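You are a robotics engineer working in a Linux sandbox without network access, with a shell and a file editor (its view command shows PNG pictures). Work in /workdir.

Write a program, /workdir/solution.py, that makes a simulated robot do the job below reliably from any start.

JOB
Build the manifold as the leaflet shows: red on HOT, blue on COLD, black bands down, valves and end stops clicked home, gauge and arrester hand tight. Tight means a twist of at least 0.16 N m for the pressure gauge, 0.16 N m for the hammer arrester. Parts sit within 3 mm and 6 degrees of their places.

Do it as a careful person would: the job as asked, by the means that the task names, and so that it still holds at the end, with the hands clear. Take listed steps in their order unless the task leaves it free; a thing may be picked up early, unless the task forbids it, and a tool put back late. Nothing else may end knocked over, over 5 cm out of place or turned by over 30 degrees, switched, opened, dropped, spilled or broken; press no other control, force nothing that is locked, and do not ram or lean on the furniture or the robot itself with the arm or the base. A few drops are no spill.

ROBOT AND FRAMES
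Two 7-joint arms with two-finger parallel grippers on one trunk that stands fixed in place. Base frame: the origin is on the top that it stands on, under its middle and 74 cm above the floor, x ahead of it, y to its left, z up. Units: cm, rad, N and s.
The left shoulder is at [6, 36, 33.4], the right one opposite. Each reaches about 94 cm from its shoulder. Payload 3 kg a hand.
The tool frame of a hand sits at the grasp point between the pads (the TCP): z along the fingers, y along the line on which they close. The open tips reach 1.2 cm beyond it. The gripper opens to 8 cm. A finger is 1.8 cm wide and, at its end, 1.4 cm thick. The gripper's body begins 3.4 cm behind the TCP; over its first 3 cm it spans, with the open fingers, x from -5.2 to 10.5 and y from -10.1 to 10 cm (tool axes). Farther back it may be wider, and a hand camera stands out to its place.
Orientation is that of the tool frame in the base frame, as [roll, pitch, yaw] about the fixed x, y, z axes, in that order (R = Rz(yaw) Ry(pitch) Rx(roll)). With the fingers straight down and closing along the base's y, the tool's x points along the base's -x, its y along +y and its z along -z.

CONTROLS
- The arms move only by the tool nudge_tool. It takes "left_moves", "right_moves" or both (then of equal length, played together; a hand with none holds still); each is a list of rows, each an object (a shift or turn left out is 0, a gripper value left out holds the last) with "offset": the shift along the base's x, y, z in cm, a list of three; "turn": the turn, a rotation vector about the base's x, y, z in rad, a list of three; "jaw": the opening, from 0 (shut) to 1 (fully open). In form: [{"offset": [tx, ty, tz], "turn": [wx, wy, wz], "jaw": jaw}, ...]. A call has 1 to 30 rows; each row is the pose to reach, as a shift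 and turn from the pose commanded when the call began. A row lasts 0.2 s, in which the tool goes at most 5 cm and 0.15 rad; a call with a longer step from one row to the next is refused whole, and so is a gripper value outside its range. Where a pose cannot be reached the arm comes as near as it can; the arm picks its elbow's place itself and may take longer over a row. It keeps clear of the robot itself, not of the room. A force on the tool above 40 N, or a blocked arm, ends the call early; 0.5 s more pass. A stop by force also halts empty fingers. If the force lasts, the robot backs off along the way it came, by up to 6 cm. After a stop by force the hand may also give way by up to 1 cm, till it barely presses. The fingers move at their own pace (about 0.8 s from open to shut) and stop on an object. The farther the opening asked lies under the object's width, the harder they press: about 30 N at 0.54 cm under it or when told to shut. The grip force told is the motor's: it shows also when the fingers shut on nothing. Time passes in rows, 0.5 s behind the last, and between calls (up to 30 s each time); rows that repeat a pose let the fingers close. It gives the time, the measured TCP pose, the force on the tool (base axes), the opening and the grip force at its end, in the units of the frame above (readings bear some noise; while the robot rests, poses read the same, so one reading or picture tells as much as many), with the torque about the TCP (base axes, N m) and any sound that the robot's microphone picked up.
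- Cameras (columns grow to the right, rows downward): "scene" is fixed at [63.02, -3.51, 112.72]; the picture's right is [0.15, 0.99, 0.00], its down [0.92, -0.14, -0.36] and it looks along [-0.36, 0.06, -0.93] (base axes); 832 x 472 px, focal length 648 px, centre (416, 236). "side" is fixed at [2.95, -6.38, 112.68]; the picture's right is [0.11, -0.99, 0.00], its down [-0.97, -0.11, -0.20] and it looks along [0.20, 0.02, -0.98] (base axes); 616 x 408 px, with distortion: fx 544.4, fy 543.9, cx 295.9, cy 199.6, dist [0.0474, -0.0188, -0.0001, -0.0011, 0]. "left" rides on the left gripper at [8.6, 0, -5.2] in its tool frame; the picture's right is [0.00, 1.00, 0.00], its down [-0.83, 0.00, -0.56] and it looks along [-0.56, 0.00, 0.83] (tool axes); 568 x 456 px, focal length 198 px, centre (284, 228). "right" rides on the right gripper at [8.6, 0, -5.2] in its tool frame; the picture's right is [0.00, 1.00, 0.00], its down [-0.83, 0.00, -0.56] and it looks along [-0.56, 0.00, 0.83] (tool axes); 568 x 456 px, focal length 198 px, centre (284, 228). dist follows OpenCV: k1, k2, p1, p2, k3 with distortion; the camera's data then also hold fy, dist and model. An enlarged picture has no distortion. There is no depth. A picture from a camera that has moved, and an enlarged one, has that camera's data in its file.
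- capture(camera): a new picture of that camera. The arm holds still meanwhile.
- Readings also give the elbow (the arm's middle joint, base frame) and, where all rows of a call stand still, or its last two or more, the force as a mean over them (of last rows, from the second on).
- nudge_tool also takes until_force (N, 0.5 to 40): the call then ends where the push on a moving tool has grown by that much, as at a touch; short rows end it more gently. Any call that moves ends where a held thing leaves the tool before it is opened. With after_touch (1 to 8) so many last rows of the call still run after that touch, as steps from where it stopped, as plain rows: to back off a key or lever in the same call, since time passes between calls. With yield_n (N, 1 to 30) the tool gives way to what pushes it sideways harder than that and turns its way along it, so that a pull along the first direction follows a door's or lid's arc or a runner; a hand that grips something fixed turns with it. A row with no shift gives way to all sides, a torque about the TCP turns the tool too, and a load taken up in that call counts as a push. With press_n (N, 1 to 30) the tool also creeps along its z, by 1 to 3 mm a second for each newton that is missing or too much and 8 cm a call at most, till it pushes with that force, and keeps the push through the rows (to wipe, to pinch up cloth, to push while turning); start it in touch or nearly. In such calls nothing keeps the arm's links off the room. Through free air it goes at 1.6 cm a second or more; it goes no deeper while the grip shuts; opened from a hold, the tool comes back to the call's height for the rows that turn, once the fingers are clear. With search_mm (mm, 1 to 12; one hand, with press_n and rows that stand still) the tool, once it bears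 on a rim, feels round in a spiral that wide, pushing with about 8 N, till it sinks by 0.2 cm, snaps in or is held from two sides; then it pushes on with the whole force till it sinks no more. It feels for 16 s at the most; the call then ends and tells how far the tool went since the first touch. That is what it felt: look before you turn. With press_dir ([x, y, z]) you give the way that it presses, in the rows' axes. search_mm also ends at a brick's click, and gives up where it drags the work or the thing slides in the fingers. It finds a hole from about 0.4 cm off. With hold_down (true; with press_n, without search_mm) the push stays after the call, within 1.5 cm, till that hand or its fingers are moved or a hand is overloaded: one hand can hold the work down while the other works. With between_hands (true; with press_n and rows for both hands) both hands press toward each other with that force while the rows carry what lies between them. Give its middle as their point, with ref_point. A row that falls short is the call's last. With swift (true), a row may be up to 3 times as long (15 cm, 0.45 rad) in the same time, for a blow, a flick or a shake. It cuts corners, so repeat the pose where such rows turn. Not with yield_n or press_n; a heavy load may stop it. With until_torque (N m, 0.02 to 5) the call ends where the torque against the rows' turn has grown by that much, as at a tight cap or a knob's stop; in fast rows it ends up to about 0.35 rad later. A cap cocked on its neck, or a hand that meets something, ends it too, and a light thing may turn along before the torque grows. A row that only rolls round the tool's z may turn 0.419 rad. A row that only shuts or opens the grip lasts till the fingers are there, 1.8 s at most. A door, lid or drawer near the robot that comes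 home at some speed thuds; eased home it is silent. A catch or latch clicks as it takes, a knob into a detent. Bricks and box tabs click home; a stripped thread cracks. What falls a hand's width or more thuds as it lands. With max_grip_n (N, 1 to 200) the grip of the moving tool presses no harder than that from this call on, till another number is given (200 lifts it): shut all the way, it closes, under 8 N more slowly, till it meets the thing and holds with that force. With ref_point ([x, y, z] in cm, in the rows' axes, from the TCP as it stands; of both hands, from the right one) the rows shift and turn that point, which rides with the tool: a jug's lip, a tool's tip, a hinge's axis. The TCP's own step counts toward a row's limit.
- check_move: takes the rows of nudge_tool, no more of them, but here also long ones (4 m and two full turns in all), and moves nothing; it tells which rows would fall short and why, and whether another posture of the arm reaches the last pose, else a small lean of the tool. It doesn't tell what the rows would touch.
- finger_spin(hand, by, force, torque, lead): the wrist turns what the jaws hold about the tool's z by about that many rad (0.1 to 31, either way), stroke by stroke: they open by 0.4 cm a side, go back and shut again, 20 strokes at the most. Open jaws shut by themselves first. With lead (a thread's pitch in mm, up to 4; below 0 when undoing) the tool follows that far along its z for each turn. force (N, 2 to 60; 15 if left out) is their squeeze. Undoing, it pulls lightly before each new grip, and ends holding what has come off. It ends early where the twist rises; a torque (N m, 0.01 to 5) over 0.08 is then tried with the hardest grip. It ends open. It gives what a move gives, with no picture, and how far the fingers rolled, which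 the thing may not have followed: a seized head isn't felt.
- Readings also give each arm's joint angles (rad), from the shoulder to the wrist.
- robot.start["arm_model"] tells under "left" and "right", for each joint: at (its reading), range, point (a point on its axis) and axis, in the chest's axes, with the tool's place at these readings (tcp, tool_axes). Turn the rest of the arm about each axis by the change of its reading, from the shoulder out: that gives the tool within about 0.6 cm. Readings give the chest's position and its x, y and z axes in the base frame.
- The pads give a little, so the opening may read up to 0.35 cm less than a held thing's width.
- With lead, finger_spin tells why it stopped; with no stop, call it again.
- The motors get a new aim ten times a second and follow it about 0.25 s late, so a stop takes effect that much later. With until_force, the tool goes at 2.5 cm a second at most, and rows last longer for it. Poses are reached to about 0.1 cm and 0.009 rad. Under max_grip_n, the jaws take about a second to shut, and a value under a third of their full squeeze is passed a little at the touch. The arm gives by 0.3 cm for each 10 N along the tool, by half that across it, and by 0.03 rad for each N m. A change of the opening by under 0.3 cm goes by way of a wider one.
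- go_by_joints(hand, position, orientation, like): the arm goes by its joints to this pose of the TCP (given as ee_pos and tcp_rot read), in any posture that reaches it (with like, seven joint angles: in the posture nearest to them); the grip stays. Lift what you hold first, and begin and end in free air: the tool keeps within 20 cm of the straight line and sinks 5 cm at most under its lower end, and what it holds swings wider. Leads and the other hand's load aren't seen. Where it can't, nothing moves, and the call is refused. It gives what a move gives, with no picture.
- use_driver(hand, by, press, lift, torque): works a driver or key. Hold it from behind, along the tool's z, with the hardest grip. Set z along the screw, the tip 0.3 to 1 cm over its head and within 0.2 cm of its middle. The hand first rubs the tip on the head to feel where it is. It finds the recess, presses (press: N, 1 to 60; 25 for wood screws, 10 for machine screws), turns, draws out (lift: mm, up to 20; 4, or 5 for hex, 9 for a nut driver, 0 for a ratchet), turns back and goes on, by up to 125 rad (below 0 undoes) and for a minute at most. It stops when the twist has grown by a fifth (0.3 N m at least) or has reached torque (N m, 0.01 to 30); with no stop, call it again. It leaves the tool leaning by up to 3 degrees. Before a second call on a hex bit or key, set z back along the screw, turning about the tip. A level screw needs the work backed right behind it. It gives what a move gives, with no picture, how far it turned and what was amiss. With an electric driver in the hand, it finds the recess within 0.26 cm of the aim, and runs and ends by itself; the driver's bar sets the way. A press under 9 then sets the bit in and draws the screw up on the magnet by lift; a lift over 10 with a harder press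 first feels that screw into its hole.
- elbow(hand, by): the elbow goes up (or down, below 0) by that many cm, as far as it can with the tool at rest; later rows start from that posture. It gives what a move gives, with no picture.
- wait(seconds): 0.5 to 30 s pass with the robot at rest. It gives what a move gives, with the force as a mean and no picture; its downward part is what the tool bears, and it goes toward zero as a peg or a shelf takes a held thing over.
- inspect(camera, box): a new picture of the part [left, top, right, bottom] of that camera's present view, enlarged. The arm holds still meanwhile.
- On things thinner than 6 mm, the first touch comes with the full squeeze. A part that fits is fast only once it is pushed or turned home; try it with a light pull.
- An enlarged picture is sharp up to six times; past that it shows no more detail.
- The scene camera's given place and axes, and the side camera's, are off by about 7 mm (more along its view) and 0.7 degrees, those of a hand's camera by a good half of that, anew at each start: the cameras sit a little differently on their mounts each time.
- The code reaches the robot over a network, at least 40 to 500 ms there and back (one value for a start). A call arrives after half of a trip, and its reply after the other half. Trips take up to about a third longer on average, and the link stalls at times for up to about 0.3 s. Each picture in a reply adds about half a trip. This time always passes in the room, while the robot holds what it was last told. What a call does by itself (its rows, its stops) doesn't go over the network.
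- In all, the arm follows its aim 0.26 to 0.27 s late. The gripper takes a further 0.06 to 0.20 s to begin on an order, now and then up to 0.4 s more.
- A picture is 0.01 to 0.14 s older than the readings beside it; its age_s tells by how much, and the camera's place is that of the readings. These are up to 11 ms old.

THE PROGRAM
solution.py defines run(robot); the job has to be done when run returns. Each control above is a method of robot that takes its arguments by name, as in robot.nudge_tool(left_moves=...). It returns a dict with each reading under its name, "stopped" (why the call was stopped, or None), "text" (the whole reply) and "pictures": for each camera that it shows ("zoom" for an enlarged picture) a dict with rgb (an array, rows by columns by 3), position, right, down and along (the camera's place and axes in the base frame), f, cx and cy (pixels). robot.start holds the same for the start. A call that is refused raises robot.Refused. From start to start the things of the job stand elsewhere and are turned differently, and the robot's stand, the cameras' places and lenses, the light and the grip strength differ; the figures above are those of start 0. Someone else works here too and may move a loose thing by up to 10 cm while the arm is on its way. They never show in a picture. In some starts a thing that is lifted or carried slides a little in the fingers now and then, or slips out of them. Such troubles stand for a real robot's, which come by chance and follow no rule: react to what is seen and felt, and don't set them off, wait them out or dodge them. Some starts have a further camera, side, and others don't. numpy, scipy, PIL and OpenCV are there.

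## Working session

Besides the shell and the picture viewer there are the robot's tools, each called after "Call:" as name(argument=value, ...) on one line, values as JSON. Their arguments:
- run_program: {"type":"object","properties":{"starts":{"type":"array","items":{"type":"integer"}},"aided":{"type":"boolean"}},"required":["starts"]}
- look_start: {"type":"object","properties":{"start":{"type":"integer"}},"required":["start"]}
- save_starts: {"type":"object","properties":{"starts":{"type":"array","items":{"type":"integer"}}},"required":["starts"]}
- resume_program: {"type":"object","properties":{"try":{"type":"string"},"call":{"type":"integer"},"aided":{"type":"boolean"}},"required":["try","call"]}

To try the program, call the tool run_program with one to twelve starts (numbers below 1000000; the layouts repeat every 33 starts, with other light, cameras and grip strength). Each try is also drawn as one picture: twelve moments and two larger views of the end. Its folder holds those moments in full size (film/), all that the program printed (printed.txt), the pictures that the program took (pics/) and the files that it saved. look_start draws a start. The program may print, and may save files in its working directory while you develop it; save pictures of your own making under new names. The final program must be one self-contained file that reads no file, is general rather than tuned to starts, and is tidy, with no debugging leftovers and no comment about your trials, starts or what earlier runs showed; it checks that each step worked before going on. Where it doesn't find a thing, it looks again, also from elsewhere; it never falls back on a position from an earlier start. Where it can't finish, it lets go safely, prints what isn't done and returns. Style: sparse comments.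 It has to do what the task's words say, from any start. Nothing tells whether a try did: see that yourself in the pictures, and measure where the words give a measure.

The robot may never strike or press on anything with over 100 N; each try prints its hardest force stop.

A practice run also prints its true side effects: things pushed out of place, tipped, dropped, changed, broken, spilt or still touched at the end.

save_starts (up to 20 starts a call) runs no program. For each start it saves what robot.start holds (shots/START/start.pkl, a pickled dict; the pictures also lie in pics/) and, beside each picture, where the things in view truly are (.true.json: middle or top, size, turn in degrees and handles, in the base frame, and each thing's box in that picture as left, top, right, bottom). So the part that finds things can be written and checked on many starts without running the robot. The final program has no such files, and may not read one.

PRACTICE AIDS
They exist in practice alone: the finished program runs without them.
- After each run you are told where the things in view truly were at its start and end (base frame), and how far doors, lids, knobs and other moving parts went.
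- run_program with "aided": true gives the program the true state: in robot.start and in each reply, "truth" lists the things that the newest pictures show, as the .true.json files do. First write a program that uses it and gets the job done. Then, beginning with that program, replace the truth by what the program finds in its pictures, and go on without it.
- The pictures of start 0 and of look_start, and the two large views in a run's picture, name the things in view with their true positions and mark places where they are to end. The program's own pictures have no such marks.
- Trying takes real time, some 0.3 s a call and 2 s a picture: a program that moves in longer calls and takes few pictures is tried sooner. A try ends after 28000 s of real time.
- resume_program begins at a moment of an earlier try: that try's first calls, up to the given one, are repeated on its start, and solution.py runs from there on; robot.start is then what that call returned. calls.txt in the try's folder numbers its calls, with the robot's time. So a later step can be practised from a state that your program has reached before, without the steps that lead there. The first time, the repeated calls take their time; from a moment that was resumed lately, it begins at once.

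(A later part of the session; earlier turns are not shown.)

Call:
run_program(starts=[0,1,3,4,6,8,11,12,14,19,22,23], aided=true)

```text
start 0: the program ran to its end; ended at 109 s after 50 calls; force stops 0; side effects: none; picture: runs/021_start0/film.png
truly, at the start (base frame, cm): red riser pipe middle [45.0, -34.5, 4.8], turned -90.0 degrees; blue riser pipe middle [45.0, -27.5, 4.8], turned -90.0 degrees; blue riser pipe middle [45.0, -20.5, 4.8], turned -90.0 degrees; red riser pipe middle [37.5, -34.5, 4.8], turned -90.0 degrees; blue riser pipe middle [37.5, -27.5, 4.8], turned -90.0 degrees; red riser pipe middle [37.5, -20.5, 4.8], turned -90.0 degrees; red stop valve middle [23.5, 39.0, 3.9], turned -90.0 degrees; blue stop valve middle [23.5, 32.0, 3.9], turned -90.0 degrees; blue stop valve middle [23.5, 25.0, 3.9], turned -90.0 degrees; red stop valve middle [31.0, 39.0, 3.9], turned -90.0 degrees; blue stop valve middle [31.0, 32.0, 3.9], turned -90.0 degrees; red stop valve middle [31.0, 25.0, 3.9], turned -90.0 degrees; push-fit end stop middle [21.1, -21.1, 2.2], turned 85.0 degrees; push-fit end stop middle [22.5, -27.5, 2.2], turned -90.0 degrees; push-fit end stop middle [17.3, -36.8, 2.2], turned 126.0 degrees; push-fit end stop middle [28.9, -19.0, 2.2], turned 105.0 degrees
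truly, at the end (base frame, cm): red riser pipe middle [45.0, -34.5, 4.8], turned -90.0 degrees; blue riser pipe middle [45.0, -27.5, 4.8], turned -90.0 degrees; blue riser pipe middle [45.0, -20.5, 4.8], turned -90.0 degrees; red riser pipe middle [37.5, -34.5, 4.8], turned -90.0 degrees; blue riser pipe middle [37.5, -27.5, 4.8], turned -90.0 degrees; red riser pipe middle [37.5, -20.5, 4.8], turned -90.0 degrees; red stop valve middle [23.5, 39.0, 3.9], turned -90.0 degrees; blue stop valve middle [23.5, 32.0, 3.9], turned -90.0 degrees; blue stop valve middle [23.5, 25.0, 3.9], turned -90.0 degrees; red stop valve middle [31.0, 39.0, 3.9], turned -90.0 degrees; blue stop valve middle [31.0, 32.0, 3.9], turned -90.0 degrees; red stop valve middle [31.0, 25.0, 3.9], turned -90.0 degrees; push-fit end stop middle [21.1, -21.1, 2.2], turned 85.0 degrees; push-fit end stop middle [22.5, -27.5, 2.2], turned -90.0 degrees; push-fit end stop middle [17.3, -36.8, 2.2], turned 126.0 degrees; push-fit end stop middle [28.9, -19.0, 2.2], turned 105.0 degrees

start 1: the program ran to its end; ended at 99 s after 50 calls; force stops 0; side effects: none; picture: runs/021_start1/film.png
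truly, at the start (base frame, cm): red riser pipe middle [45.0, -34.5, 4.8], turned -90.0 degrees; blue riser pipe middle [45.0, -27.5, 4.8], turned -90.0 degrees; blue riser pipe middle [45.0, -20.5, 4.8], turned -90.0 degrees; red riser pipe middle [37.5, -34.5, 4.8], turned -90.0 degrees; blue riser pipe middle [37.5, -27.5, 4.8], turned -90.0 degrees; red riser pipe middle [37.5, -20.5, 4.8], turned -90.0 degrees; red stop valve middle [23.5, 39.0, 3.9], turned -90.0 degrees; blue stop valve middle [23.5, 32.0, 3.9], turned -90.0 degrees; blue stop valve middle [23.5, 25.0, 3.9], turned -90.0 degrees; red stop valve middle [35.9, 39.1, 3.9], turned -34.0 degrees; blue stop valve middle [32.4, 32.0, 3.9], turned -69.0 degrees; red stop valve middle [33.8, 26.2, 3.9], turned 97.0 degrees; push-fit end stop middle [18.3, -21.4, 2.2], turned 159.0 degrees; push-fit end stop middle [22.5, -27.5, 2.2], turned -90.0 degrees; push-fit end stop middle [4.1, -19.1, 1.3], turned 39.0 degrees; push-fit end stop middle [48.4, -18.2, 2.2], turned -23.0 degrees
truly, at the end (base frame, cm): red riser pipe middle [45.0, -34.5, 4.8], turned -90.0 degrees; blue riser pipe middle [45.0, -27.5, 4.8], turned -90.0 degrees; blue riser pipe middle [45.0, -20.5, 4.8], turned -90.0 degrees; red riser pipe middle [37.5, -34.5, 4.8], turned -90.0 degrees; blue riser pipe middle [37.5, -27.5, 4.8], turned -90.0 degrees; red riser pipe middle [37.5, -20.5, 4.8], turned -90.0 degrees; red stop valve middle [23.5, 39.0, 3.9], turned -90.0 degrees; blue stop valve middle [23.5, 32.0, 3.9], turned -90.0 degrees; blue stop valve middle [23.5, 25.0, 3.9], turned -90.0 degrees; red stop valve middle [35.9, 39.1, 3.9], turned -34.0 degrees; blue stop valve middle [32.4, 32.0, 3.9], turned -69.0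 degrees; red stop valve middle [33.8, 26.2, 3.9], turned 97.0 degrees; push-fit end stop middle [18.3, -21.4, 2.2], turned 159.0 degrees; push-fit end stop middle [22.5, -27.5, 2.2], turned -90.0 degrees; push-fit end stop middle [4.1, -19.1, 1.3], turned 39.0 degrees; push-fit end stop middle [48.4, -18.2, 2.2], turned -23.0 degrees

start 3: the program ran to its end; ended at 82 s after 50 calls; force stops 0; side effects: none; picture: runs/021_start3/film.png
truly, at the start (base frame, cm): red riser pipe middle [50.0, -34.5, 4.8], turned -90.0 degrees; blue riser pipe middle [50.0, -27.5, 4.8], turned -90.0 degrees; blue riser pipe middle [50.0, -20.5, 4.8], turned -90.0 degrees; red riser pipe middle [42.5, -34.5, 4.8], turned -90.0 degrees; blue riser pipe middle [42.5, -27.5, 4.8], turned -90.0 degrees; red riser pipe middle [42.5, -20.5, 4.8], turned -90.0 degrees; red stop valve middle [26.9, 38.6, 3.9], turned 176.0 degrees; blue stop valve middle [28.5, 32.0, 3.9], turned -90.0 degrees; blue stop valve middle [28.5, 25.0, 3.9], turned -90.0 degrees; red stop valve middle [36.0, 39.0, 3.9], turned -90.0 degrees; blue stop valve middle [36.0, 32.0, 3.9], turned -90.0 degrees; red stop valve middle [38.5, 25.9, 3.9], turned 89.0 degrees; push-fit end stop middle [27.5, -20.5, 2.2], turned -90.0 degrees; push-fit end stop middle [22.0, -22.7, 2.2], turned 89.0 degrees; push-fit end stop middle [19.6, -32.4, 1.2], turned -88.0 degrees; push-fit end stop middle [34.0, -20.5, 2.2], turned -90.0 degrees
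truly, at the end (base frame, cm): red riser pipe middle [50.0, -34.5, 4.8], turned -90.0 degrees; blue riser pipe middle [50.0, -27.5, 4.8], turned -90.0 degrees; blue riser pipe middle [50.0, -20.5, 4.8], turned -90.0 degrees; red riser pipe middle [42.5, -34.5, 4.8], turned -90.0 degrees; blue riser pipe middle [42.5, -27.5, 4.8], turned -90.0 degrees; red riser pipe middle [42.5, -20.5, 4.8], turned -90.0 degrees; red stop valve middle [26.9, 38.6, 3.9], turned 176.0 degrees; blue stop valve middle [28.5, 32.0, 3.9], turned -90.0 degrees; blue stop valve middle [28.5, 25.0, 3.9], turned -90.0 degrees; red stop valve middle [36.0, 39.0, 3.9], turned -90.0 degrees; blue stop valve middle [36.0, 32.0, 3.9], turned -90.0 degrees; red stop valve middle [38.5, 25.9, 3.9], turned 89.0 degrees; push-fit end stop middle [27.5, -20.5, 2.2], turned -90.0 degrees; push-fit end stop middle [22.0, -22.7, 2.2], turned 89.0 degrees; push-fit end stop middle [19.6, -32.4, 1.2], turned -88.0 degrees; push-fit end stop middle [34.0, -20.5, 2.2], turned -90.0 degrees

start 4: the program ran to its end; ended at 96 s after 50 calls; force stops 0; side effects: none; picture: runs/021_start4/film.png
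truly, at the start (base frame, cm): red riser pipe middle [50.0, -34.5, 4.8], turned -90.0 degrees; blue riser pipe middle [50.0, -27.5, 4.8], turned -90.0 degrees; blue riser pipe middle [50.0, -20.5, 4.8], turned -90.0 degrees; red riser pipe middle [42.5, -34.5, 4.8], turned -90.0 degrees; blue riser pipe middle [42.5, -27.5, 4.8], turned -90.0 degrees; red riser pipe middle [42.5, -20.5, 4.8], turned -90.0 degrees; red stop valve middle [28.5, 39.0, 3.9], turned -90.0 degrees; blue stop valve middle [28.8, 44.6, 3.9], turned -162.0 degrees; blue stop valve middle [25.5, 25.7, 3.9], turned 63.0 degrees; red stop valve middle [36.0, 39.0, 3.9], turned -90.0 degrees; blue stop valve middle [39.1, 34.0, 3.9], turned -95.0 degrees; red stop valve middle [36.0, 25.0, 3.9], turned -90.0 degrees; push-fit end stop middle [23.9, -17.6, 2.2], turned -71.0 degrees; push-fit end stop middle [18.5, -23.2, 1.2], turned -91.0 degrees; push-fit end stop middle [27.5, -37.4, 2.2], turned -21.0 degrees; push-fit end stop middle [43.7, -17.0, 2.2], turned 176.0 degrees
truly, at the end (base frame, cm): red riser pipe middle [50.0, -34.5, 4.8], turned -90.0 degrees; blue riser pipe middle [50.0, -27.5, 4.8], turned -90.0 degrees; blue riser pipe middle [50.0, -20.5, 4.8], turned -90.0 degrees; red riser pipe middle [42.5, -34.5, 4.8], turned -90.0 degrees; blue riser pipe middle [42.5, -27.5, 4.8], turned -90.0 degrees; red riser pipe middle [42.5, -20.5, 4.8], turned -90.0 degrees; red stop valve middle [28.5, 39.0, 3.9], turned -90.0 degrees; blue stop valve middle [28.8, 44.6, 3.9], turned -162.0 degrees; blue stop valve middle [25.5, 25.7, 3.9], turned 63.0 degrees; red stop valve middle [36.0, 39.0, 3.9], turned -90.0 degrees; blue stop valve middle [39.1, 34.0, 3.9], turned -95.0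 degrees; red stop valve middle [36.0, 25.0, 3.9], turned -90.0 degrees; push-fit end stop middle [23.9, -17.6, 2.2], turned -71.0 degrees; push-fit end stop middle [18.5, -23.2, 1.2], turned -91.0 degrees; push-fit end stop middle [27.5, -37.4, 2.2], turned -21.0 degrees; push-fit end stop middle [43.7, -17.0, 2.2], turned 176.0 degrees

start 6: the program ran to its end; ended at 92 s after 50 calls; force stops 0; side effects: none; picture: runs/021_start6/film.png
truly, at the start (base frame, cm): red riser pipe middle [45.0, -34.5, 4.8], turned -90.0 degrees; blue riser pipe middle [45.0, -27.5, 4.8], turned -90.0 degrees; blue riser pipe middle [45.0, -20.5, 4.8], turned -90.0 degrees; red riser pipe middle [37.5, -34.5, 4.8], turned -90.0 degrees; blue riser pipe middle [37.5, -27.5, 4.8], turned -90.0 degrees; red riser pipe middle [37.5, -20.5, 4.8], turned -90.0 degrees; red stop valve middle [23.5, 39.0, 3.9], turned -90.0 degrees; blue stop valve middle [23.5, 32.0, 3.9], turned -90.0 degrees; blue stop valve middle [23.5, 25.0, 3.9], turned -90.0 degrees; red stop valve middle [31.0, 39.0, 3.9], turned -90.0 degrees; blue stop valve middle [31.0, 32.0, 3.9], turned -90.0 degrees; red stop valve middle [31.0, 25.0, 3.9], turned -90.0 degrees; push-fit end stop middle [13.9, -17.3, 1.2], turned 87.0 degrees; push-fit end stop middle [22.5, -27.5, 2.2], turned -90.0 degrees; push-fit end stop middle [21.0, -41.1, 2.2], turned 76.0 degrees; push-fit end stop middle [25.7, -21.2, 2.2], turned 95.0 degrees
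truly, at the end (base frame, cm): red riser pipe middle [45.0, -34.5, 4.8], turned -90.0 degrees; blue riser pipe middle [45.0, -27.5, 4.8], turned -90.0 degrees; blue riser pipe middle [45.0, -20.5, 4.8], turned -90.0 degrees; red riser pipe middle [37.5, -34.5, 4.8], turned -90.0 degrees; blue riser pipe middle [37.5, -27.5, 4.8], turned -90.0 degrees; red riser pipe middle [37.5, -20.5, 4.8], turned -90.0 degrees; red stop valve middle [23.5, 39.0, 3.9], turned -90.0 degrees; blue stop valve middle [23.5, 32.0, 3.9], turned -90.0 degrees; blue stop valve middle [23.5, 25.0, 3.9], turned -90.0 degrees; red stop valve middle [31.0, 39.0, 3.9], turned -90.0 degrees; blue stop valve middle [31.0, 32.0, 3.9], turned -90.0 degrees; red stop valve middle [31.0, 25.0, 3.9], turned -90.0 degrees; push-fit end stop middle [13.9, -17.3, 1.2], turned 87.0 degrees; push-fit end stop middle [22.5, -27.5, 2.2], turned -90.0 degrees; push-fit end stop middle [21.0, -41.1, 2.2], turned 76.0 degrees; push-fit end stop middle [25.7, -21.2, 2.2], turned 95.0 degrees

start 8: the program ran to its end; ended at 82 s after 50 calls; force stops 0; side effects: none; picture: runs/021_start8/film.png
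truly, at the start (base frame, cm): red riser pipe middle [50.0, -34.5, 4.8], turned -90.0 degrees; blue riser pipe middle [50.0, -27.5, 4.8], turned -90.0 degrees; blue riser pipe middle [50.0, -20.5, 4.8], turned -90.0 degrees; red riser pipe middle [42.5, -34.5, 4.8], turned -90.0 degrees; blue riser pipe middle [42.5, -27.5, 4.8], turned -90.0 degrees; red riser pipe middle [42.5, -20.5, 4.8], turned -90.0 degrees; red stop valve middle [28.5, 39.0, 3.9], turned -90.0 degrees; blue stop valve middle [28.5, 32.0, 3.9], turned -90.0 degrees; blue stop valve middle [28.5, 25.0, 3.9], turned -90.0 degrees; red stop valve middle [34.7, 39.9, 3.9], turned 117.0 degrees; blue stop valve middle [37.8, 32.8, 3.9], turned -32.0 degrees; red stop valve middle [36.0, 25.0, 3.9], turned -90.0 degrees; push-fit end stop middle [11.8, -15.8, 1.3], turned -87.0 degrees; push-fit end stop middle [29.6, -30.4, 2.2], turned -166.0 degrees; push-fit end stop middle [18.4, -30.7, 1.3], turned 109.0 degrees; push-fit end stop middle [34.0, -20.5, 2.2], turned -90.0 degrees
truly, at the end (base frame, cm): red riser pipe middle [50.0, -34.5, 4.8], turned -90.0 degrees; blue riser pipe middle [50.0, -27.5, 4.8], turned -90.0 degrees; blue riser pipe middle [50.0, -20.5, 4.8], turned -90.0 degrees; red riser pipe middle [42.5, -34.5, 4.8], turned -90.0 degrees; blue riser pipe middle [42.5, -27.5, 4.8], turned -90.0 degrees; red riser pipe middle [42.5, -20.5, 4.8], turned -90.0 degrees; red stop valve middle [28.5, 39.0, 3.9], turned -90.0 degrees; blue stop valve middle [28.5, 32.0, 3.9], turned -90.0 degrees; blue stop valve middle [28.5, 25.0, 3.9], turned -90.0 degrees; red stop valve middle [34.7, 39.9, 3.9], turned 117.0 degrees; blue stop valve middle [37.8, 32.8, 3.9], turned -32.0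 degrees; red stop valve middle [36.0, 25.0, 3.9], turned -90.0 degrees; push-fit end stop middle [11.8, -15.8, 1.3], turned -87.0 degrees; push-fit end stop middle [29.6, -30.4, 2.2], turned -166.0 degrees; push-fit end stop middle [18.4, -30.7, 1.3], turned 109.0 degrees; push-fit end stop middle [34.0, -20.5, 2.2], turned -90.0 degrees

start 11: the program ran to its end; ended at 90 s after 50 calls; force stops 0; side effects: none; picture: runs/021_start11/film.png
truly, at the start (base frame, cm): red riser pipe middle [45.0, -34.5, 4.8], turned -90.0 degrees; blue riser pipe middle [45.0, -27.5, 4.8], turned -90.0 degrees; blue riser pipe middle [45.0, -20.5, 4.8], turned -90.0 degrees; red riser pipe middle [37.5, -34.5, 4.8], turned -90.0 degrees; blue riser pipe middle [37.5, -27.5, 4.8], turned -90.0 degrees; red riser pipe middle [37.5, -20.5, 4.8], turned -90.0 degrees; red stop valve middle [23.5, 39.0, 3.9], turned -90.0 degrees; blue stop valve middle [23.5, 32.0, 3.9], turned -90.0 degrees; blue stop valve middle [23.5, 25.0, 3.9], turned -90.0 degrees; red stop valve middle [31.0, 39.0, 3.9], turned -90.0 degrees; blue stop valve middle [31.0, 32.0, 3.9], turned -90.0 degrees; red stop valve middle [34.7, 25.9, 3.9], turned 143.0 degrees; push-fit end stop middle [18.9, -21.5, 2.2], turned 10.0 degrees; push-fit end stop middle [23.5, -28.4, 2.2], turned -179.0 degrees; push-fit end stop middle [17.8, -40.0, 2.2], turned -90.0 degrees; push-fit end stop middle [41.0, -22.0, 2.2], turned 1.0 degrees
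truly, at the end (base frame, cm): red riser pipe middle [45.0, -34.5, 4.8], turned -90.0 degrees; blue riser pipe middle [45.0, -27.5, 4.8], turned -90.0 degrees; blue riser pipe middle [45.0, -20.5, 4.8], turned -90.0 degrees; red riser pipe middle [37.5, -34.5, 4.8], turned -90.0 degrees; blue riser pipe middle [37.5, -27.5, 4.8], turned -90.0 degrees; red riser pipe middle [37.5, -20.5, 4.8], turned -90.0 degrees; red stop valve middle [23.5, 39.0, 3.9], turned -90.0 degrees; blue stop valve middle [23.5, 32.0, 3.9], turned -90.0 degrees; blue stop valve middle [23.5, 25.0, 3.9], turned -90.0 degrees; red stop valve middle [31.0, 39.0, 3.9], turned -90.0 degrees; blue stop valve middle [31.0, 32.0, 3.9], turned -90.0 degrees; red stop valve middle [34.7, 25.9, 3.9], turned 143.0 degrees; push-fit end stop middle [18.9, -21.5, 2.2], turned 10.0 degrees; push-fit end stop middle [23.5, -28.4, 2.2], turned -179.0 degrees; push-fit end stop middle [17.8, -40.0, 2.2], turned -90.0 degrees; push-fit end stop middle [41.0, -22.0, 2.2], turned 1.0 degrees

start 12: the program ran to its end; ended at 85 s after 50 calls; force stops 0; side effects: none; picture: runs/021_start12/film.png
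truly, at the start (base frame, cm): red riser pipe middle [50.0, -39.5, 4.8], turned -90.0 degrees; blue riser pipe middle [50.0, -32.5, 4.8], turned -90.0 degrees; blue riser pipe middle [50.0, -25.5, 4.8], turned -90.0 degrees; red riser pipe middle [42.5, -39.5, 4.8], turned -90.0 degrees; blue riser pipe middle [42.5, -32.5, 4.8], turned -90.0 degrees; red riser pipe middle [42.5, -25.5, 4.8], turned -90.0 degrees; red stop valve middle [25.3, 33.5, 3.9], turned 4.0 degrees; blue stop valve middle [28.3, 26.1, 3.9], turned 82.0 degrees; blue stop valve middle [28.5, 20.0, 3.9], turned -90.0 degrees; red stop valve middle [36.0, 34.0, 3.9], turned -90.0 degrees; blue stop valve middle [35.2, 25.9, 3.9], turned -51.0 degrees; red stop valve middle [37.9, 18.8, 3.9], turned 139.0 degrees; push-fit end stop middle [27.5, -25.5, 2.2], turned -90.0 degrees; push-fit end stop middle [27.5, -32.5, 2.2], turned -90.0 degrees; push-fit end stop middle [17.1, -43.0, 1.3], turned -72.0 degrees; push-fit end stop middle [35.1, -22.5, 2.2], turned 21.0 degrees
truly, at the end (base frame, cm): red riser pipe middle [50.0, -39.5, 4.8], turned -90.0 degrees; blue riser pipe middle [50.0, -32.5, 4.8], turned -90.0 degrees; blue riser pipe middle [50.0, -25.5, 4.8], turned -90.0 degrees; red riser pipe middle [42.5, -39.5, 4.8], turned -90.0 degrees; blue riser pipe middle [42.5, -32.5, 4.8], turned -90.0 degrees; red riser pipe middle [42.5, -25.5, 4.8], turned -90.0 degrees; red stop valve middle [25.3, 33.5, 3.9], turned 4.0 degrees; blue stop valve middle [28.3, 26.1, 3.9], turned 82.0 degrees; blue stop valve middle [28.5, 20.0, 3.9], turned -90.0 degrees; red stop valve middle [36.0, 34.0, 3.9], turned -90.0 degrees; blue stop valve middle [35.2, 25.9, 3.9], turned -51.0 degrees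; red stop valve middle [37.9, 18.8, 3.9], turned 139.0 degrees; push-fit end stop middle [27.5, -25.5, 2.2], turned -90.0 degrees; push-fit end stop middle [27.5, -32.5, 2.2], turned -90.0 degrees; push-fit end stop middle [17.1, -43.0, 1.3], turned -72.0 degrees; push-fit end stop middle [35.1, -22.5, 2.2], turned 21.0 degrees

start 14: the program ran to its end; ended at 81 s after 50 calls; force stops 0; side effects: none; picture: runs/021_start14/film.png
truly, at the start (base frame, cm): red riser pipe middle [50.0, -34.5, 4.8], turned -90.0 degrees; blue riser pipe middle [50.0, -27.5, 4.8], turned -90.0 degrees; blue riser pipe middle [50.0, -20.5, 4.8], turned -90.0 degrees; red riser pipe middle [42.5, -34.5, 4.8], turned -90.0 degrees; blue riser pipe middle [42.5, -27.5, 4.8], turned -90.0 degrees; red riser pipe middle [42.5, -20.5, 4.8], turned -90.0 degrees; red stop valve middle [28.5, 39.0, 3.9], turned -90.0 degrees; blue stop valve middle [30.3, 44.6, 3.9], turned 113.0 degrees; blue stop valve middle [28.5, 25.0, 3.9], turned -90.0 degrees; red stop valve middle [38.8, 37.0, 3.9], turned -93.0 degrees; blue stop valve middle [36.0, 32.0, 3.9], turned -90.0 degrees; red stop valve middle [36.0, 25.0, 3.9], turned -90.0 degrees; push-fit end stop middle [16.0, -13.6, 1.3], turned -5.0 degrees; push-fit end stop middle [22.0, -27.3, 2.2], turned 95.0 degrees; push-fit end stop middle [23.6, -36.8, 2.2], turned 151.0 degrees; push-fit end stop middle [54.4, -5.1, 2.2], turned 156.0 degrees
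truly, at the end (base frame, cm): red riser pipe middle [50.0, -34.5, 4.8], turned -90.0 degrees; blue riser pipe middle [50.0, -27.5, 4.8], turned -90.0 degrees; blue riser pipe middle [50.0, -20.5, 4.8], turned -90.0 degrees; red riser pipe middle [42.5, -34.5, 4.8], turned -90.0 degrees; blue riser pipe middle [42.5, -27.5, 4.8], turned -90.0 degrees; red riser pipe middle [42.5, -20.5, 4.8], turned -90.0 degrees; red stop valve middle [28.5, 39.0, 3.9], turned -90.0 degrees; blue stop valve middle [30.3, 44.6, 3.9], turned 113.0 degrees; blue stop valve middle [28.5, 25.0, 3.9], turned -90.0 degrees; red stop valve middle [38.8, 37.0, 3.9], turned -93.0 degrees; blue stop valve middle [36.0, 32.0, 3.9], turned -90.0 degrees; red stop valve middle [36.0, 25.0, 3.9], turned -90.0 degrees; push-fit end stop middle [16.0, -13.6, 1.3], turned -5.0 degrees; push-fit end stop middle [22.0, -27.3, 2.2], turned 95.0 degrees; push-fit end stop middle [23.6, -36.8, 2.2], turned 151.0 degrees; push-fit end stop middle [54.4, -5.1, 2.2], turned 156.0 degrees

start 19: the program ran to its end; ended at 95 s after 50 calls; force stops 0; side effects: none; picture: runs/021_start19/film.png
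truly, at the start (base frame, cm): red riser pipe middle [45.0, -34.5, 4.8], turned -90.0 degrees; blue riser pipe middle [45.0, -27.5, 4.8], turned -90.0 degrees; blue riser pipe middle [45.0, -20.5, 4.8], turned -90.0 degrees; red riser pipe middle [37.5, -34.5, 4.8], turned -90.0 degrees; blue riser pipe middle [37.5, -27.5, 4.8], turned -90.0 degrees; red riser pipe middle [37.5, -20.5, 4.8], turned -90.0 degrees; red stop valve middle [22.4, 39.8, 3.9], turned 18.0 degrees; blue stop valve middle [22.7, 33.7, 3.9], turned 151.0 degrees; blue stop valve middle [23.5, 25.0, 3.9], turned -90.0 degrees; red stop valve middle [32.2, 41.0, 3.9], turned 158.0 degrees; blue stop valve middle [31.0, 32.0, 3.9], turned -90.0 degrees; red stop valve middle [31.0, 25.0, 3.9], turned -90.0 degrees; push-fit end stop middle [13.9, -23.1, 1.3], turned -87.0 degrees; push-fit end stop middle [21.1, -32.9, 2.2], turned -127.0 degrees; push-fit end stop middle [17.9, -41.4, 2.2], turned 74.0 degrees; push-fit end stop middle [31.3, -19.5, 2.2], turned -37.0 degrees
truly, at the end (base frame, cm): red riser pipe middle [45.0, -34.5, 4.8], turned -90.0 degrees; blue riser pipe middle [45.0, -27.5, 4.8], turned -90.0 degrees; blue riser pipe middle [45.0, -20.5, 4.8], turned -90.0 degrees; red riser pipe middle [37.5, -34.5, 4.8], turned -90.0 degrees; blue riser pipe middle [37.5, -27.5, 4.8], turned -90.0 degrees; red riser pipe middle [37.5, -20.5, 4.8], turned -90.0 degrees; red stop valve middle [22.4, 39.8, 3.9], turned 18.0 degrees; blue stop valve middle [22.7, 33.7, 3.9], turned 151.0 degrees; blue stop valve middle [23.5, 25.0, 3.9], turned -90.0 degrees; red stop valve middle [32.2, 41.0, 3.9], turned 158.0 degrees; blue stop valve middle [31.0, 32.0, 3.9], turned -90.0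 degrees; red stop valve middle [31.0, 25.0, 3.9], turned -90.0 degrees; push-fit end stop middle [13.9, -23.1, 1.3], turned -87.0 degrees; push-fit end stop middle [21.1, -32.9, 2.2], turned -127.0 degrees; push-fit end stop middle [17.9, -41.4, 2.2], turned 74.0 degrees; push-fit end stop middle [31.3, -19.5, 2.2], turned -37.0 degrees

start 22: the program ran to its end; ended at 81 s after 50 calls; force stops 0; side effects: none; picture: runs/021_start22/film.png
truly, at the start (base frame, cm): red riser pipe middle [45.0, -34.5, 4.8], turned -90.0 degrees; blue riser pipe middle [45.0, -27.5, 4.8], turned -90.0 degrees; blue riser pipe middle [45.0, -20.5, 4.8], turned -90.0 degrees; red riser pipe middle [37.5, -34.5, 4.8], turned -90.0 degrees; blue riser pipe middle [37.5, -27.5, 4.8], turned -90.0 degrees; red riser pipe middle [37.5, -20.5, 4.8], turned -90.0 degrees; red stop valve middle [23.5, 39.0, 3.9], turned -90.0 degrees; blue stop valve middle [25.3, 33.7, 3.9], turned -86.0 degrees; blue stop valve middle [24.9, 24.4, 3.9], turned -58.0 degrees; red stop valve middle [36.7, 38.1, 3.9], turned 40.0 degrees; blue stop valve middle [31.0, 32.0, 3.9], turned -90.0 degrees; red stop valve middle [31.0, 25.0, 3.9], turned -90.0 degrees; push-fit end stop middle [13.5, -17.0, 1.1], turned -86.0 degrees; push-fit end stop middle [17.2, -28.1, 2.2], turned -151.0 degrees; push-fit end stop middle [24.4, -39.5, 2.2], turned -41.0 degrees; push-fit end stop middle [48.9, -13.2, 2.2], turned -39.0 degrees
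truly, at the end (base frame, cm): red riser pipe middle [45.0, -34.5, 4.8], turned -90.0 degrees; blue riser pipe middle [45.0, -27.5, 4.8], turned -90.0 degrees; blue riser pipe middle [45.0, -20.5, 4.8], turned -90.0 degrees; red riser pipe middle [37.5, -34.5, 4.8], turned -90.0 degrees; blue riser pipe middle [37.5, -27.5, 4.8], turned -90.0 degrees; red riser pipe middle [37.5, -20.5, 4.8], turned -90.0 degrees; red stop valve middle [23.5, 39.0, 3.9], turned -90.0 degrees; blue stop valve middle [25.3, 33.7, 3.9], turned -86.0 degrees; blue stop valve middle [24.9, 24.4, 3.9], turned -58.0 degrees; red stop valve middle [36.7, 38.1, 3.9], turned 40.0 degrees; blue stop valve middle [31.0, 32.0, 3.9], turned -90.0 degrees; red stop valve middle [31.0, 25.0, 3.9], turned -90.0 degrees; push-fit end stop middle [13.5, -17.0, 1.1], turned -86.0 degrees; push-fit end stop middle [17.2, -28.1, 2.2], turned -151.0 degrees; push-fit end stop middle [24.4, -39.5, 2.2], turned -41.0 degrees; push-fit end stop middle [48.9, -13.2, 2.2], turned -39.0 degrees

start 23: the program ran to its end; ended at 89 s after 50 calls; force stops 0; side effects: none; picture: runs/021_start23/film.png
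truly, at the start (base frame, cm): red riser pipe middle [50.0, -39.5, 4.8], turned -90.0 degrees; blue riser pipe middle [50.0, -32.5, 4.8], turned -90.0 degrees; blue riser pipe middle [50.0, -25.5, 4.8], turned -90.0 degrees; red riser pipe middle [42.5, -39.5, 4.8], turned -90.0 degrees; blue riser pipe middle [42.5, -32.5, 4.8], turned -90.0 degrees; red riser pipe middle [42.5, -25.5, 4.8], turned -90.0 degrees; red stop valve middle [27.6, 34.5, 3.9], turned 107.0 degrees; blue stop valve middle [26.2, 24.7, 3.9], turned 33.0 degrees; blue stop valve middle [28.2, 17.9, 3.9], turned 121.0 degrees; red stop valve middle [37.3, 36.0, 3.9], turned -154.0 degrees; blue stop valve middle [39.3, 27.9, 3.9], turned -82.0 degrees; red stop valve middle [36.0, 20.0, 3.9], turned -90.0 degrees; push-fit end stop middle [14.9, -22.6, 1.3], turned 100.0 degrees; push-fit end stop middle [29.3, -33.1, 2.2], turned 105.0 degrees; push-fit end stop middle [16.8, -35.8, 1.3], turned -54.0 degrees; push-fit end stop middle [36.0, -26.7, 2.2], turned -69.0 degrees
truly, at the end (base frame, cm): red riser pipe middle [50.0, -39.5, 4.8], turned -90.0 degrees; blue riser pipe middle [50.0, -32.5, 4.8], turned -90.0 degrees; blue riser pipe middle [50.0, -25.5, 4.8], turned -90.0 degrees; red riser pipe middle [42.5, -39.5, 4.8], turned -90.0 degrees; blue riser pipe middle [42.5, -32.5, 4.8], turned -90.0 degrees; red riser pipe middle [42.5, -25.5, 4.8], turned -90.0 degrees; red stop valve middle [27.6, 34.5, 3.9], turned 107.0 degrees; blue stop valve middle [26.2, 24.7, 3.9], turned 33.0 degrees; blue stop valve middle [28.2, 17.9, 3.9], turned 121.0 degrees; red stop valve middle [37.3, 36.0, 3.9], turned -154.0 degrees; blue stop valve middle [39.3, 27.9, 3.9], turned -82.0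 degrees; red stop valve middle [36.0, 20.0, 3.9], turned -90.0 degrees; push-fit end stop middle [14.9, -22.6, 1.3], turned 100.0 degrees; push-fit end stop middle [29.3, -33.1, 2.2], turned 105.0 degrees; push-fit end stop middle [16.8, -35.8, 1.3], turned -54.0 degrees; push-fit end stop middle [36.0, -26.7, 2.2], turned -69.0 degrees
```

```bash
cd /workdir; ls -d runs/02*; cat runs/021*/printed.txt | sort | uniq -c
```

```text
runs/020_start18
runs/020_start21
runs/021_start0
runs/021_start1
runs/021_start11
runs/021_start12
runs/021_start14
runs/021_start19
runs/021_start22
runs/021_start23
runs/021_start3
runs/021_start4
runs/021_start6
runs/021_start8
```

```bash
cd /workdir
mkdir -p src; cat > src/a_head.py <<'E'
"""Builds the push-fit sink manifold with two arms, guided by the hand cameras. Units: cm, rad, N."""
from dataclasses import dataclass, field

import cv2
import numpy as np
from scipy import ndimage as ndi
from scipy.optimize import least_squares
from scipy.spatial.transform import Rotation as Rot

UP = np.array([0.0, 0.0, 1.0])


def unit(v):
    v = np.asarray(v, float)
    return v / (np.linalg.norm(v, axis=-1, keepdims=True) + 1e-12)


def turn(vector):
    return Rot.from_rotvec(vector).as_matrix()


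def rotvec(matrix):
    return Rot.from_matrix(matrix).as_rotvec()


def wrap(angle):
    return (angle + np.pi) % (2 * np.pi) - np.pi


def heading(angle):
    return np.stack([np.cos(angle), np.sin(angle), np.zeros_like(angle, float)], -1)


def bearing(v):
    return np.arctan2(v[..., 1], v[..., 0])


def frame(z, x):
    """Axes with the given z, and x as near the given one as it can be."""
    z = unit(z)
    y = unit(np.cross(z, x))
    return np.stack([np.cross(y, z), y, z], -1)


def tool(yaw, lean=0.0):
    """Fingers down, the camera looking towards yaw; a positive lean lifts the camera."""
    return turn(UP * yaw) @ np.diag([-1.0, 1.0, -1.0]) @ turn([0, lean, 0])


E
cat > src/b_view.py <<'E'
# ---------------------------------------------------------------- pictures

LENS_PLACE = np.array([8.6, 0.0, -5.15])
LENS_AXES = frame([-0.563, 0.0, 0.8265], [0.0, 1.0, 0.0])


class Camera:
    """A hand camera: the error of its mount and the colour that it gives bare wood."""

    def __init__(self):
        self.error = np.zeros(6)
        self.wood = np.zeros(2)

    def place(self, p, R, error=None):
        error = self.error if error is None else error
        return p + R @ (LENS_PLACE + LENS_AXES @ error[:3]), R @ LENS_AXES @ turn(error[3:])


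class View:
    def __init__(self, camera, p, R, picture):
        self.camera, self.p, self.R = camera, p, R
        self.f, self.centre = picture["f"], np.array([picture["cx"], picture["cy"]])
        self.log = np.log(cv2.GaussianBlur(np.asarray(picture["rgb"], np.float32), (0, 0), 0.6) + 12)
        self.chroma = self.log[..., :2] - self.log[..., 1:]
        self.settle()

    def settle(self):
        self.eye, self.axes = self.camera.place(self.p, self.R)

    def project(self, points):
        local = (points - self.eye) @ self.axes
        return self.centre + self.f * local[..., :2] / np.maximum(local[..., 2:], 0.1)

    def sees(self, points):
        """Inside the picture and above the hand's own body."""
        uv = self.project(points)
        size = np.array(self.log.shape[1::-1])
        return (uv > 1).all(-1) & (uv < size - 1).all(-1) & (uv[..., 1] - self.centre[1] < 0.7 * self.f)

    def sample(self, image, points):
        return sample(image, self.project(points))


def sample(image, uv):
    flat = (uv.reshape(-1, 2) - 0.5).astype(np.float32)
    count = len(flat)
    flat = np.resize(flat, (count // 1000 + 1, 1000, 2))
    out = cv2.remap(image, flat, None, cv2.INTER_LINEAR, borderMode=cv2.BORDER_REPLICATE)
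    return out.reshape(flat.size // 2, -1)[:count].reshape(uv.shape[:-1] + image.shape[2:])


def plane(low, high, step, z):
    x, y = np.meshgrid(np.arange(low[0], high[0], step), np.arange(low[1], high[1], step), indexing="ij")
    return np.stack([x, y, np.full_like(x, z)], -1)


def ring(inner, outer, step):
    x = np.arange(-int(outer / step), int(outer / step) + 1) * step
    r = np.hypot(*np.meshgrid(x, x))
    kernel = ((r >= inner) & (r <= outer)).astype(np.float32)
    return kernel / kernel.sum()


E
cat > src/c_board.py <<'E'
# ---------------------------------------------------------------- the board

STUB_TOP = 9.88
STUBS = np.array([[x, y, 0.0] for x in (-4.8, 4.8) for y in (-7.0, 0.0, 7.0)])
PORTS = np.array([[x, 14.47, -1.68] for x in (-4.8, 4.8)])
CLIPS = np.array([[x, y, -3.2] for x in (-4.8, 4.8) for y in (-3.0, 9.0)])


@dataclass
class Board:
    """Its frame lies amid the stub tops, with x from COLD to HOT and y towards the ports."""
    p: np.ndarray
    yaw: float

    def at(self, local):
        return self.p + np.asarray(local, float) @ turn(UP * self.yaw).T


def stub_likeness(view, grid, step):
    """High where a grey disc lies within warm surroundings."""
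    warm = view.sample(view.chroma.sum(-1), grid)
    warm = np.abs(warm - np.median(warm) + 0.45)
    score = cv2.filter2D(np.minimum(warm, 0.9), -1, ring(0.62, 0.95, step))
    return (score - 1.5 * cv2.filter2D(warm, -1, ring(0, 0.42, step))) * view.sees(grid)


def find_board(view):
    step = 0.15
    grid = plane((10, -30), (62, 30), step, STUB_TOP)
    score = ndi.maximum_filter(stub_likeness(view, grid, step), 3).clip(0, 0.5)
    best = (0.0, None)
    for yaw in np.arange(-np.pi / 2, np.pi / 2, 0.025):
        shifts = np.rint(Board(np.zeros(3), yaw).at(STUBS)[:, :2] / step).astype(int)
        total = sum(np.roll(score, -shift, (0, 1)) for shift in shifts)
        if total.max() > best[0]:
            best = (total.max(), Board(grid.reshape(-1, 3)[total.argmax()], yaw))
    find_board.score=best[0]
    return best[1] if best[0] > 1.0 else None


def stub_centre(view, guess, reach):
    """The picture position of a stub's dark disc, or None."""
    step = 0.06
    grid = plane(guess - reach - 1, guess + reach + 1, step, guess[2])
    if not view.sees(grid).all():
        return None
    score = stub_likeness(view, grid, step) * (np.linalg.norm(grid - guess, axis=-1) < reach)
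    centre = grid.reshape(-1, 3)[score.argmax()]
    spokes = heading(np.linspace(0, 2 * np.pi, 40, endpoint=False))
    radii = np.linspace(0.25, 0.8, 23)
    warm = np.exp(view.log[..., 0]) - np.exp(view.log[..., 2])
    for _ in range(3):
        rise = np.diff(view.sample(warm, centre + spokes[:, None] * radii[:, None]), axis=1)
        weight = np.maximum(rise - 0.5 * rise.max(1, keepdims=True), 0) + 1e-9
        edge = weight @ (radii[1:] + radii[:-1]) / 2 / weight.sum(1)
        fit = least_squares(lambda c: spokes[:, :2] @ c[:2] + c[2] - edge, [0, 0, 0.55], loss="cauchy", f_scale=0.03)
        centre = centre + [fit.x[0], fit.x[1], 0]
    if np.median(np.abs(fit.fun)) < 0.025 and abs(fit.x[2] - 0.55) < 0.07:
        return view.project(centre)
    return None


def calibrate(camera, views, board, move_board):
    """Fits the camera's mount (and the board) to the stubs in several views; tells whether that worked."""
    for reach in (1.3, 0.3):
        found = [(v, stub, stub_centre(v, board.at(stub), reach)) for v in views for stub in STUBS]
        found = [entry for entry in found if entry[2] is not None]
        if len(found) < 14:
            return False

        def misfit(x):
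            moved = Board(board.p + x[6:9], board.yaw + x[9])
            lens = {v: camera.place(v.p, v.R, x[:6]) for v in views}
            out = [x[:3] / 5, x[3:6] * 10, x[6:] * (0.01 if move_board else 30)]
            for v, stub, uv in found:
                local = (moved.at(stub) - lens[v][0]) @ lens[v][1]
                out.append(v.centre + v.f * local[:2] / local[2] - uv)
            return np.concatenate(out)

        fit = least_squares(misfit, np.r_[camera.error, np.zeros(4)], loss="cauchy", f_scale=0.4)
        camera.error, board.p, board.yaw = fit.x[:6], board.p + fit.x[6:9], board.yaw + fit.x[9]
        for v in views:
            v.settle()
    calibrate.info=(len(found),np.median(np.abs(fit.fun[10:])),np.abs(fit.fun[10:]).max())
    return np.median(np.abs(fit.fun[10:])) < 0.35


E
cat > dev/lib.py <<'E'
import glob,pickle,time,sys,os
for _f in sorted(glob.glob('/workdir/src/[a-y]_*.py')): exec(compile(open(_f).read(),_f,'exec'))
np.set_printoptions(precision=3,suppress=True,linewidth=170)
def load(s,cal=True):
    d=pickle.load(open(glob.glob(f'/workdir/runs/02[01]_start{s}/survey.pkl')[0],'rb'))
    cams={h:Camera() for h in('left','right')}; c=None
    if cal:
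        c=pickle.load(open(f'/workdir/dev/cal{s}.pkl','rb'))
        for h in cams: cams[h].error,cams[h].wood=c[h]
    vs=[]
    for q in d['views']:
        v=View(cams[q['hand']],q['p'],q['R'],q); v.tag=q['tag']; v.hand=q['hand']; v.rgb=q['rgb']; vs.append(v)
    return d,cams,vs,(Board(*c['board']) if cal else None)
ST=[0,1,3,4,6,8,11,12,14,18,19,21,22,23]
E
cat > dev/t_cal.py <<'E'
exec(open('dev/lib.py').read())
for s in ST:
    d,cams,vs,_=load(s,False); t=time.time()
    b=find_board(vs[0])
    if b is None: print(s,'no board',find_board.score); continue
    print(s,b.p,round(b.yaw,3),round(find_board.score,2),end=' ')
    for h in('left','right'):
        cv=[v for v in vs if v.hand==h and v.tag=='cal']
        ok=calibrate(cams[h],cv,b,True)
        print('\n   ',ok,np.round(calibrate.info,2),b.p,round(b.yaw,4),cams[h].error,end='')
        g=b.at(plane((-2,-6),(2,12),.3,-7.1)); cams[h].wood=np.median(np.concatenate([v.sample(v.chroma,g)[v.sees(g)] for v in cv]),0); print(cams[h].wood,end='')
    print(' %.1fs'%(time.time()-t))
    pickle.dump({**{h:(cams[h].error,cams[h].wood) for h in cams},'board':(b.p,b.yaw)},open(f'dev/cal{s}.pkl','wb'))
E
python dev/t_cal.py
```

```text
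0 [32.35 -1.2   9.88] 0.004 2.52 
    True [30.    0.12  0.48] [32.504 -1.502  9.891] 0.0062 [-0.252  0.375  0.003  0.006 -0.    -0.005][0.142 0.185]
    True [29.    0.14  0.81] [32.49  -1.498  9.879] 0.0047 [-0.12  -0.077  0.08   0.009  0.003 -0.004][0.17  0.197] 2.9s
1 [32.5  -1.8   9.88] 0.004 2.08 
    True [29.    0.09  0.5 ] [32.509 -1.488  9.869] 0.0008 [ 0.136 -0.286  0.642  0.004  0.001  0.002][0.044 0.095]
    True [30.    0.1   0.49] [32.502 -1.487  9.883] 0.0078 [ 0.083  0.142 -0.535 -0.004  0.002 -0.006][0.11  0.139] 2.7s
3 [37.3  -1.35  9.88] -0.021 1.74 
    True [30.    0.09  0.37] [37.506 -1.487  9.973] 0.0043 [ 0.068  0.528 -0.944  0.004 -0.003 -0.004][0.14 0.21]
    True [28.    0.06  0.53] [37.497 -1.493  9.875] 0.0026 [-0.719  0.478 -0.557  0.    -0.     0.005][0.156 0.214] 3.0s
4 [37.45 -1.8   9.88] 0.004 2.35 
    True [29.    0.11  0.45] [37.505 -1.488  9.934] -0.013 [ 0.337  0.119 -0.787  0.    -0.002  0.01 ][0.177 0.194]
    True [29.    0.08  0.39] [37.512 -1.481  9.855] 0.0019 [ 0.116 -0.106  0.387  0.007  0.006 -0.006][0.175 0.209] 3.0s
6 [32.5  -0.9   9.88] -0.021 1.97 
    True [27.    0.09  0.55] [32.51  -1.47   9.895] -0.0031 [-0.62   0.111 -0.265 -0.006  0.004  0.006][0.238 0.296]
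    True [28.    0.1   0.61] [32.512 -1.483  9.912] 0.007 [ 0.201 -0.305  0.245 -0.006 -0.002 -0.003][0.206 0.299] 3.0s
8 [38.05 -1.65  9.88] 0.004 1.83 
    True [29.    0.12  0.8 ] [37.5   -1.498  9.896] 0.0021 [-0.266 -0.394 -0.222  0.005  0.001 -0.003][0.152 0.222]
    True [28.    0.08  0.58] [37.499 -1.501  9.882] 0.0076 [-0.122  0.015 -0.61   0.004  0.009 -0.008][0.085 0.149] 3.0s
11 [32.8  -1.5   9.88] -0.021 2.69 
    True [30.    0.07  0.29] [32.501 -1.493  9.892] -0.0029 [ 0.172  0.166 -0.325  0.012 -0.006 -0.   ][0.144 0.194]
    True [29.    0.09  0.5 ] [32.51  -1.485  9.898] -0.0031 [-0.266 -0.35   0.448  0.001  0.     0.011][0.151 0.217] 3.0s
12 [37.45 -6.3   9.88] 0.004 1.1 
    True [30.    0.11  0.73] [37.495 -6.506  9.909] -0.0022 [-0.212 -0.038 -0.113 -0.002 -0.003  0.004][0.201 0.243]
    True [30.    0.08  0.37] [37.502 -6.497  9.933] 0.0096 [-0.169  0.492 -0.421 -0.002  0.004 -0.009][0.226 0.259] 2.9s
14 [37.6  -1.65  9.88] -0.021 1.73 
    True [28.   0.1  0.7] [37.514 -1.494  9.848] -0.002 [ 0.099 -0.031 -0.603  0.003 -0.001  0.001][0.197 0.252]
    True [29.    0.12  0.48] [37.501 -1.48   9.877] 0.0055 [ 0.143 -0.261  0.388 -0.001  0.002 -0.007][0.191 0.234] 3.0s
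18 [32.65 -1.5   9.88] -0.021 2.84 
    True [31.    0.09  0.48] [32.498 -1.48   9.885] -0.0015 [ 0.112 -0.146 -0.208 -0.003 -0.004 -0.005][0.132 0.243]
    True [31.    0.11 10.84] [32.503 -1.489  9.906] 0.0024 [-0.208  0.041 -0.579  0.002  0.005 -0.004][0.136 0.233] 2.9s
19 [32.2  -1.65  9.88] 0.004 2.08 
    True [30.    0.09  0.42] [32.498 -1.489  9.872] 0.0012 [ 0.224  0.36  -0.408  0.001  0.002  0.004][0.131 0.136]
    True [29.    0.11  0.92] [32.503 -1.484  9.887] 0.017 [-0.065 -0.02  -0.802  0.002  0.01  -0.023][0.139 0.16 ] 3.0s
21 [37.6  -6.3   9.88] 0.004 2.46 
    True [32.    0.11  0.65] [37.495 -6.479  9.854] 0.0006 [-0.111 -0.05  -0.315 -0.002 -0.001  0.002][0.227 0.253]
    True [32.    0.09  0.43] [37.491 -6.476  9.898] 0.0005 [-0.158  0.244 -0.777 -0.001 -0.007  0.002][0.224 0.266] 3.9s
22 [32.65 -1.5   9.88] -0.021 2.47 
    True [29.    0.12  0.44] [32.507 -1.495  9.92 ] 0.0028 [ 0.026 -0.122 -0.123 -0.     0.    -0.008][0.188 0.268]
    True [29.    0.09  0.73] [32.504 -1.489  9.902] 0.0097 [-0.116 -0.241  0.361  0.005  0.002 -0.01 ][0.199 0.285] 3.3s
23 no board 0.9747813
```

```bash
cd /workdir; cat > /tmp/t.py <<'E'
exec(open('dev/lib.py').read())
out=[]
for s in(23,12,3,1):
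    d,cams,vs,_=load(s,False); v=vs[0]
    g=plane((22,-22),(50,18),.1,9.88)
    im=v.sample(v.rgb,g); sc=stub_likeness(v,g,.1); w=v.sample(v.chroma.sum(-1),g)
    out.append(np.vstack([im,np.repeat(np.clip(w*150+60,0,255).astype(np.uint8)[...,None],3,2),np.repeat(np.clip(sc*400+50,0,255).astype(np.uint8)[...,None],3,2)]))
cv2.imwrite('v/a.png',np.hstack(out)[:,:,::-1])
E
python /tmp/t.py
```

```text
(no output)
```

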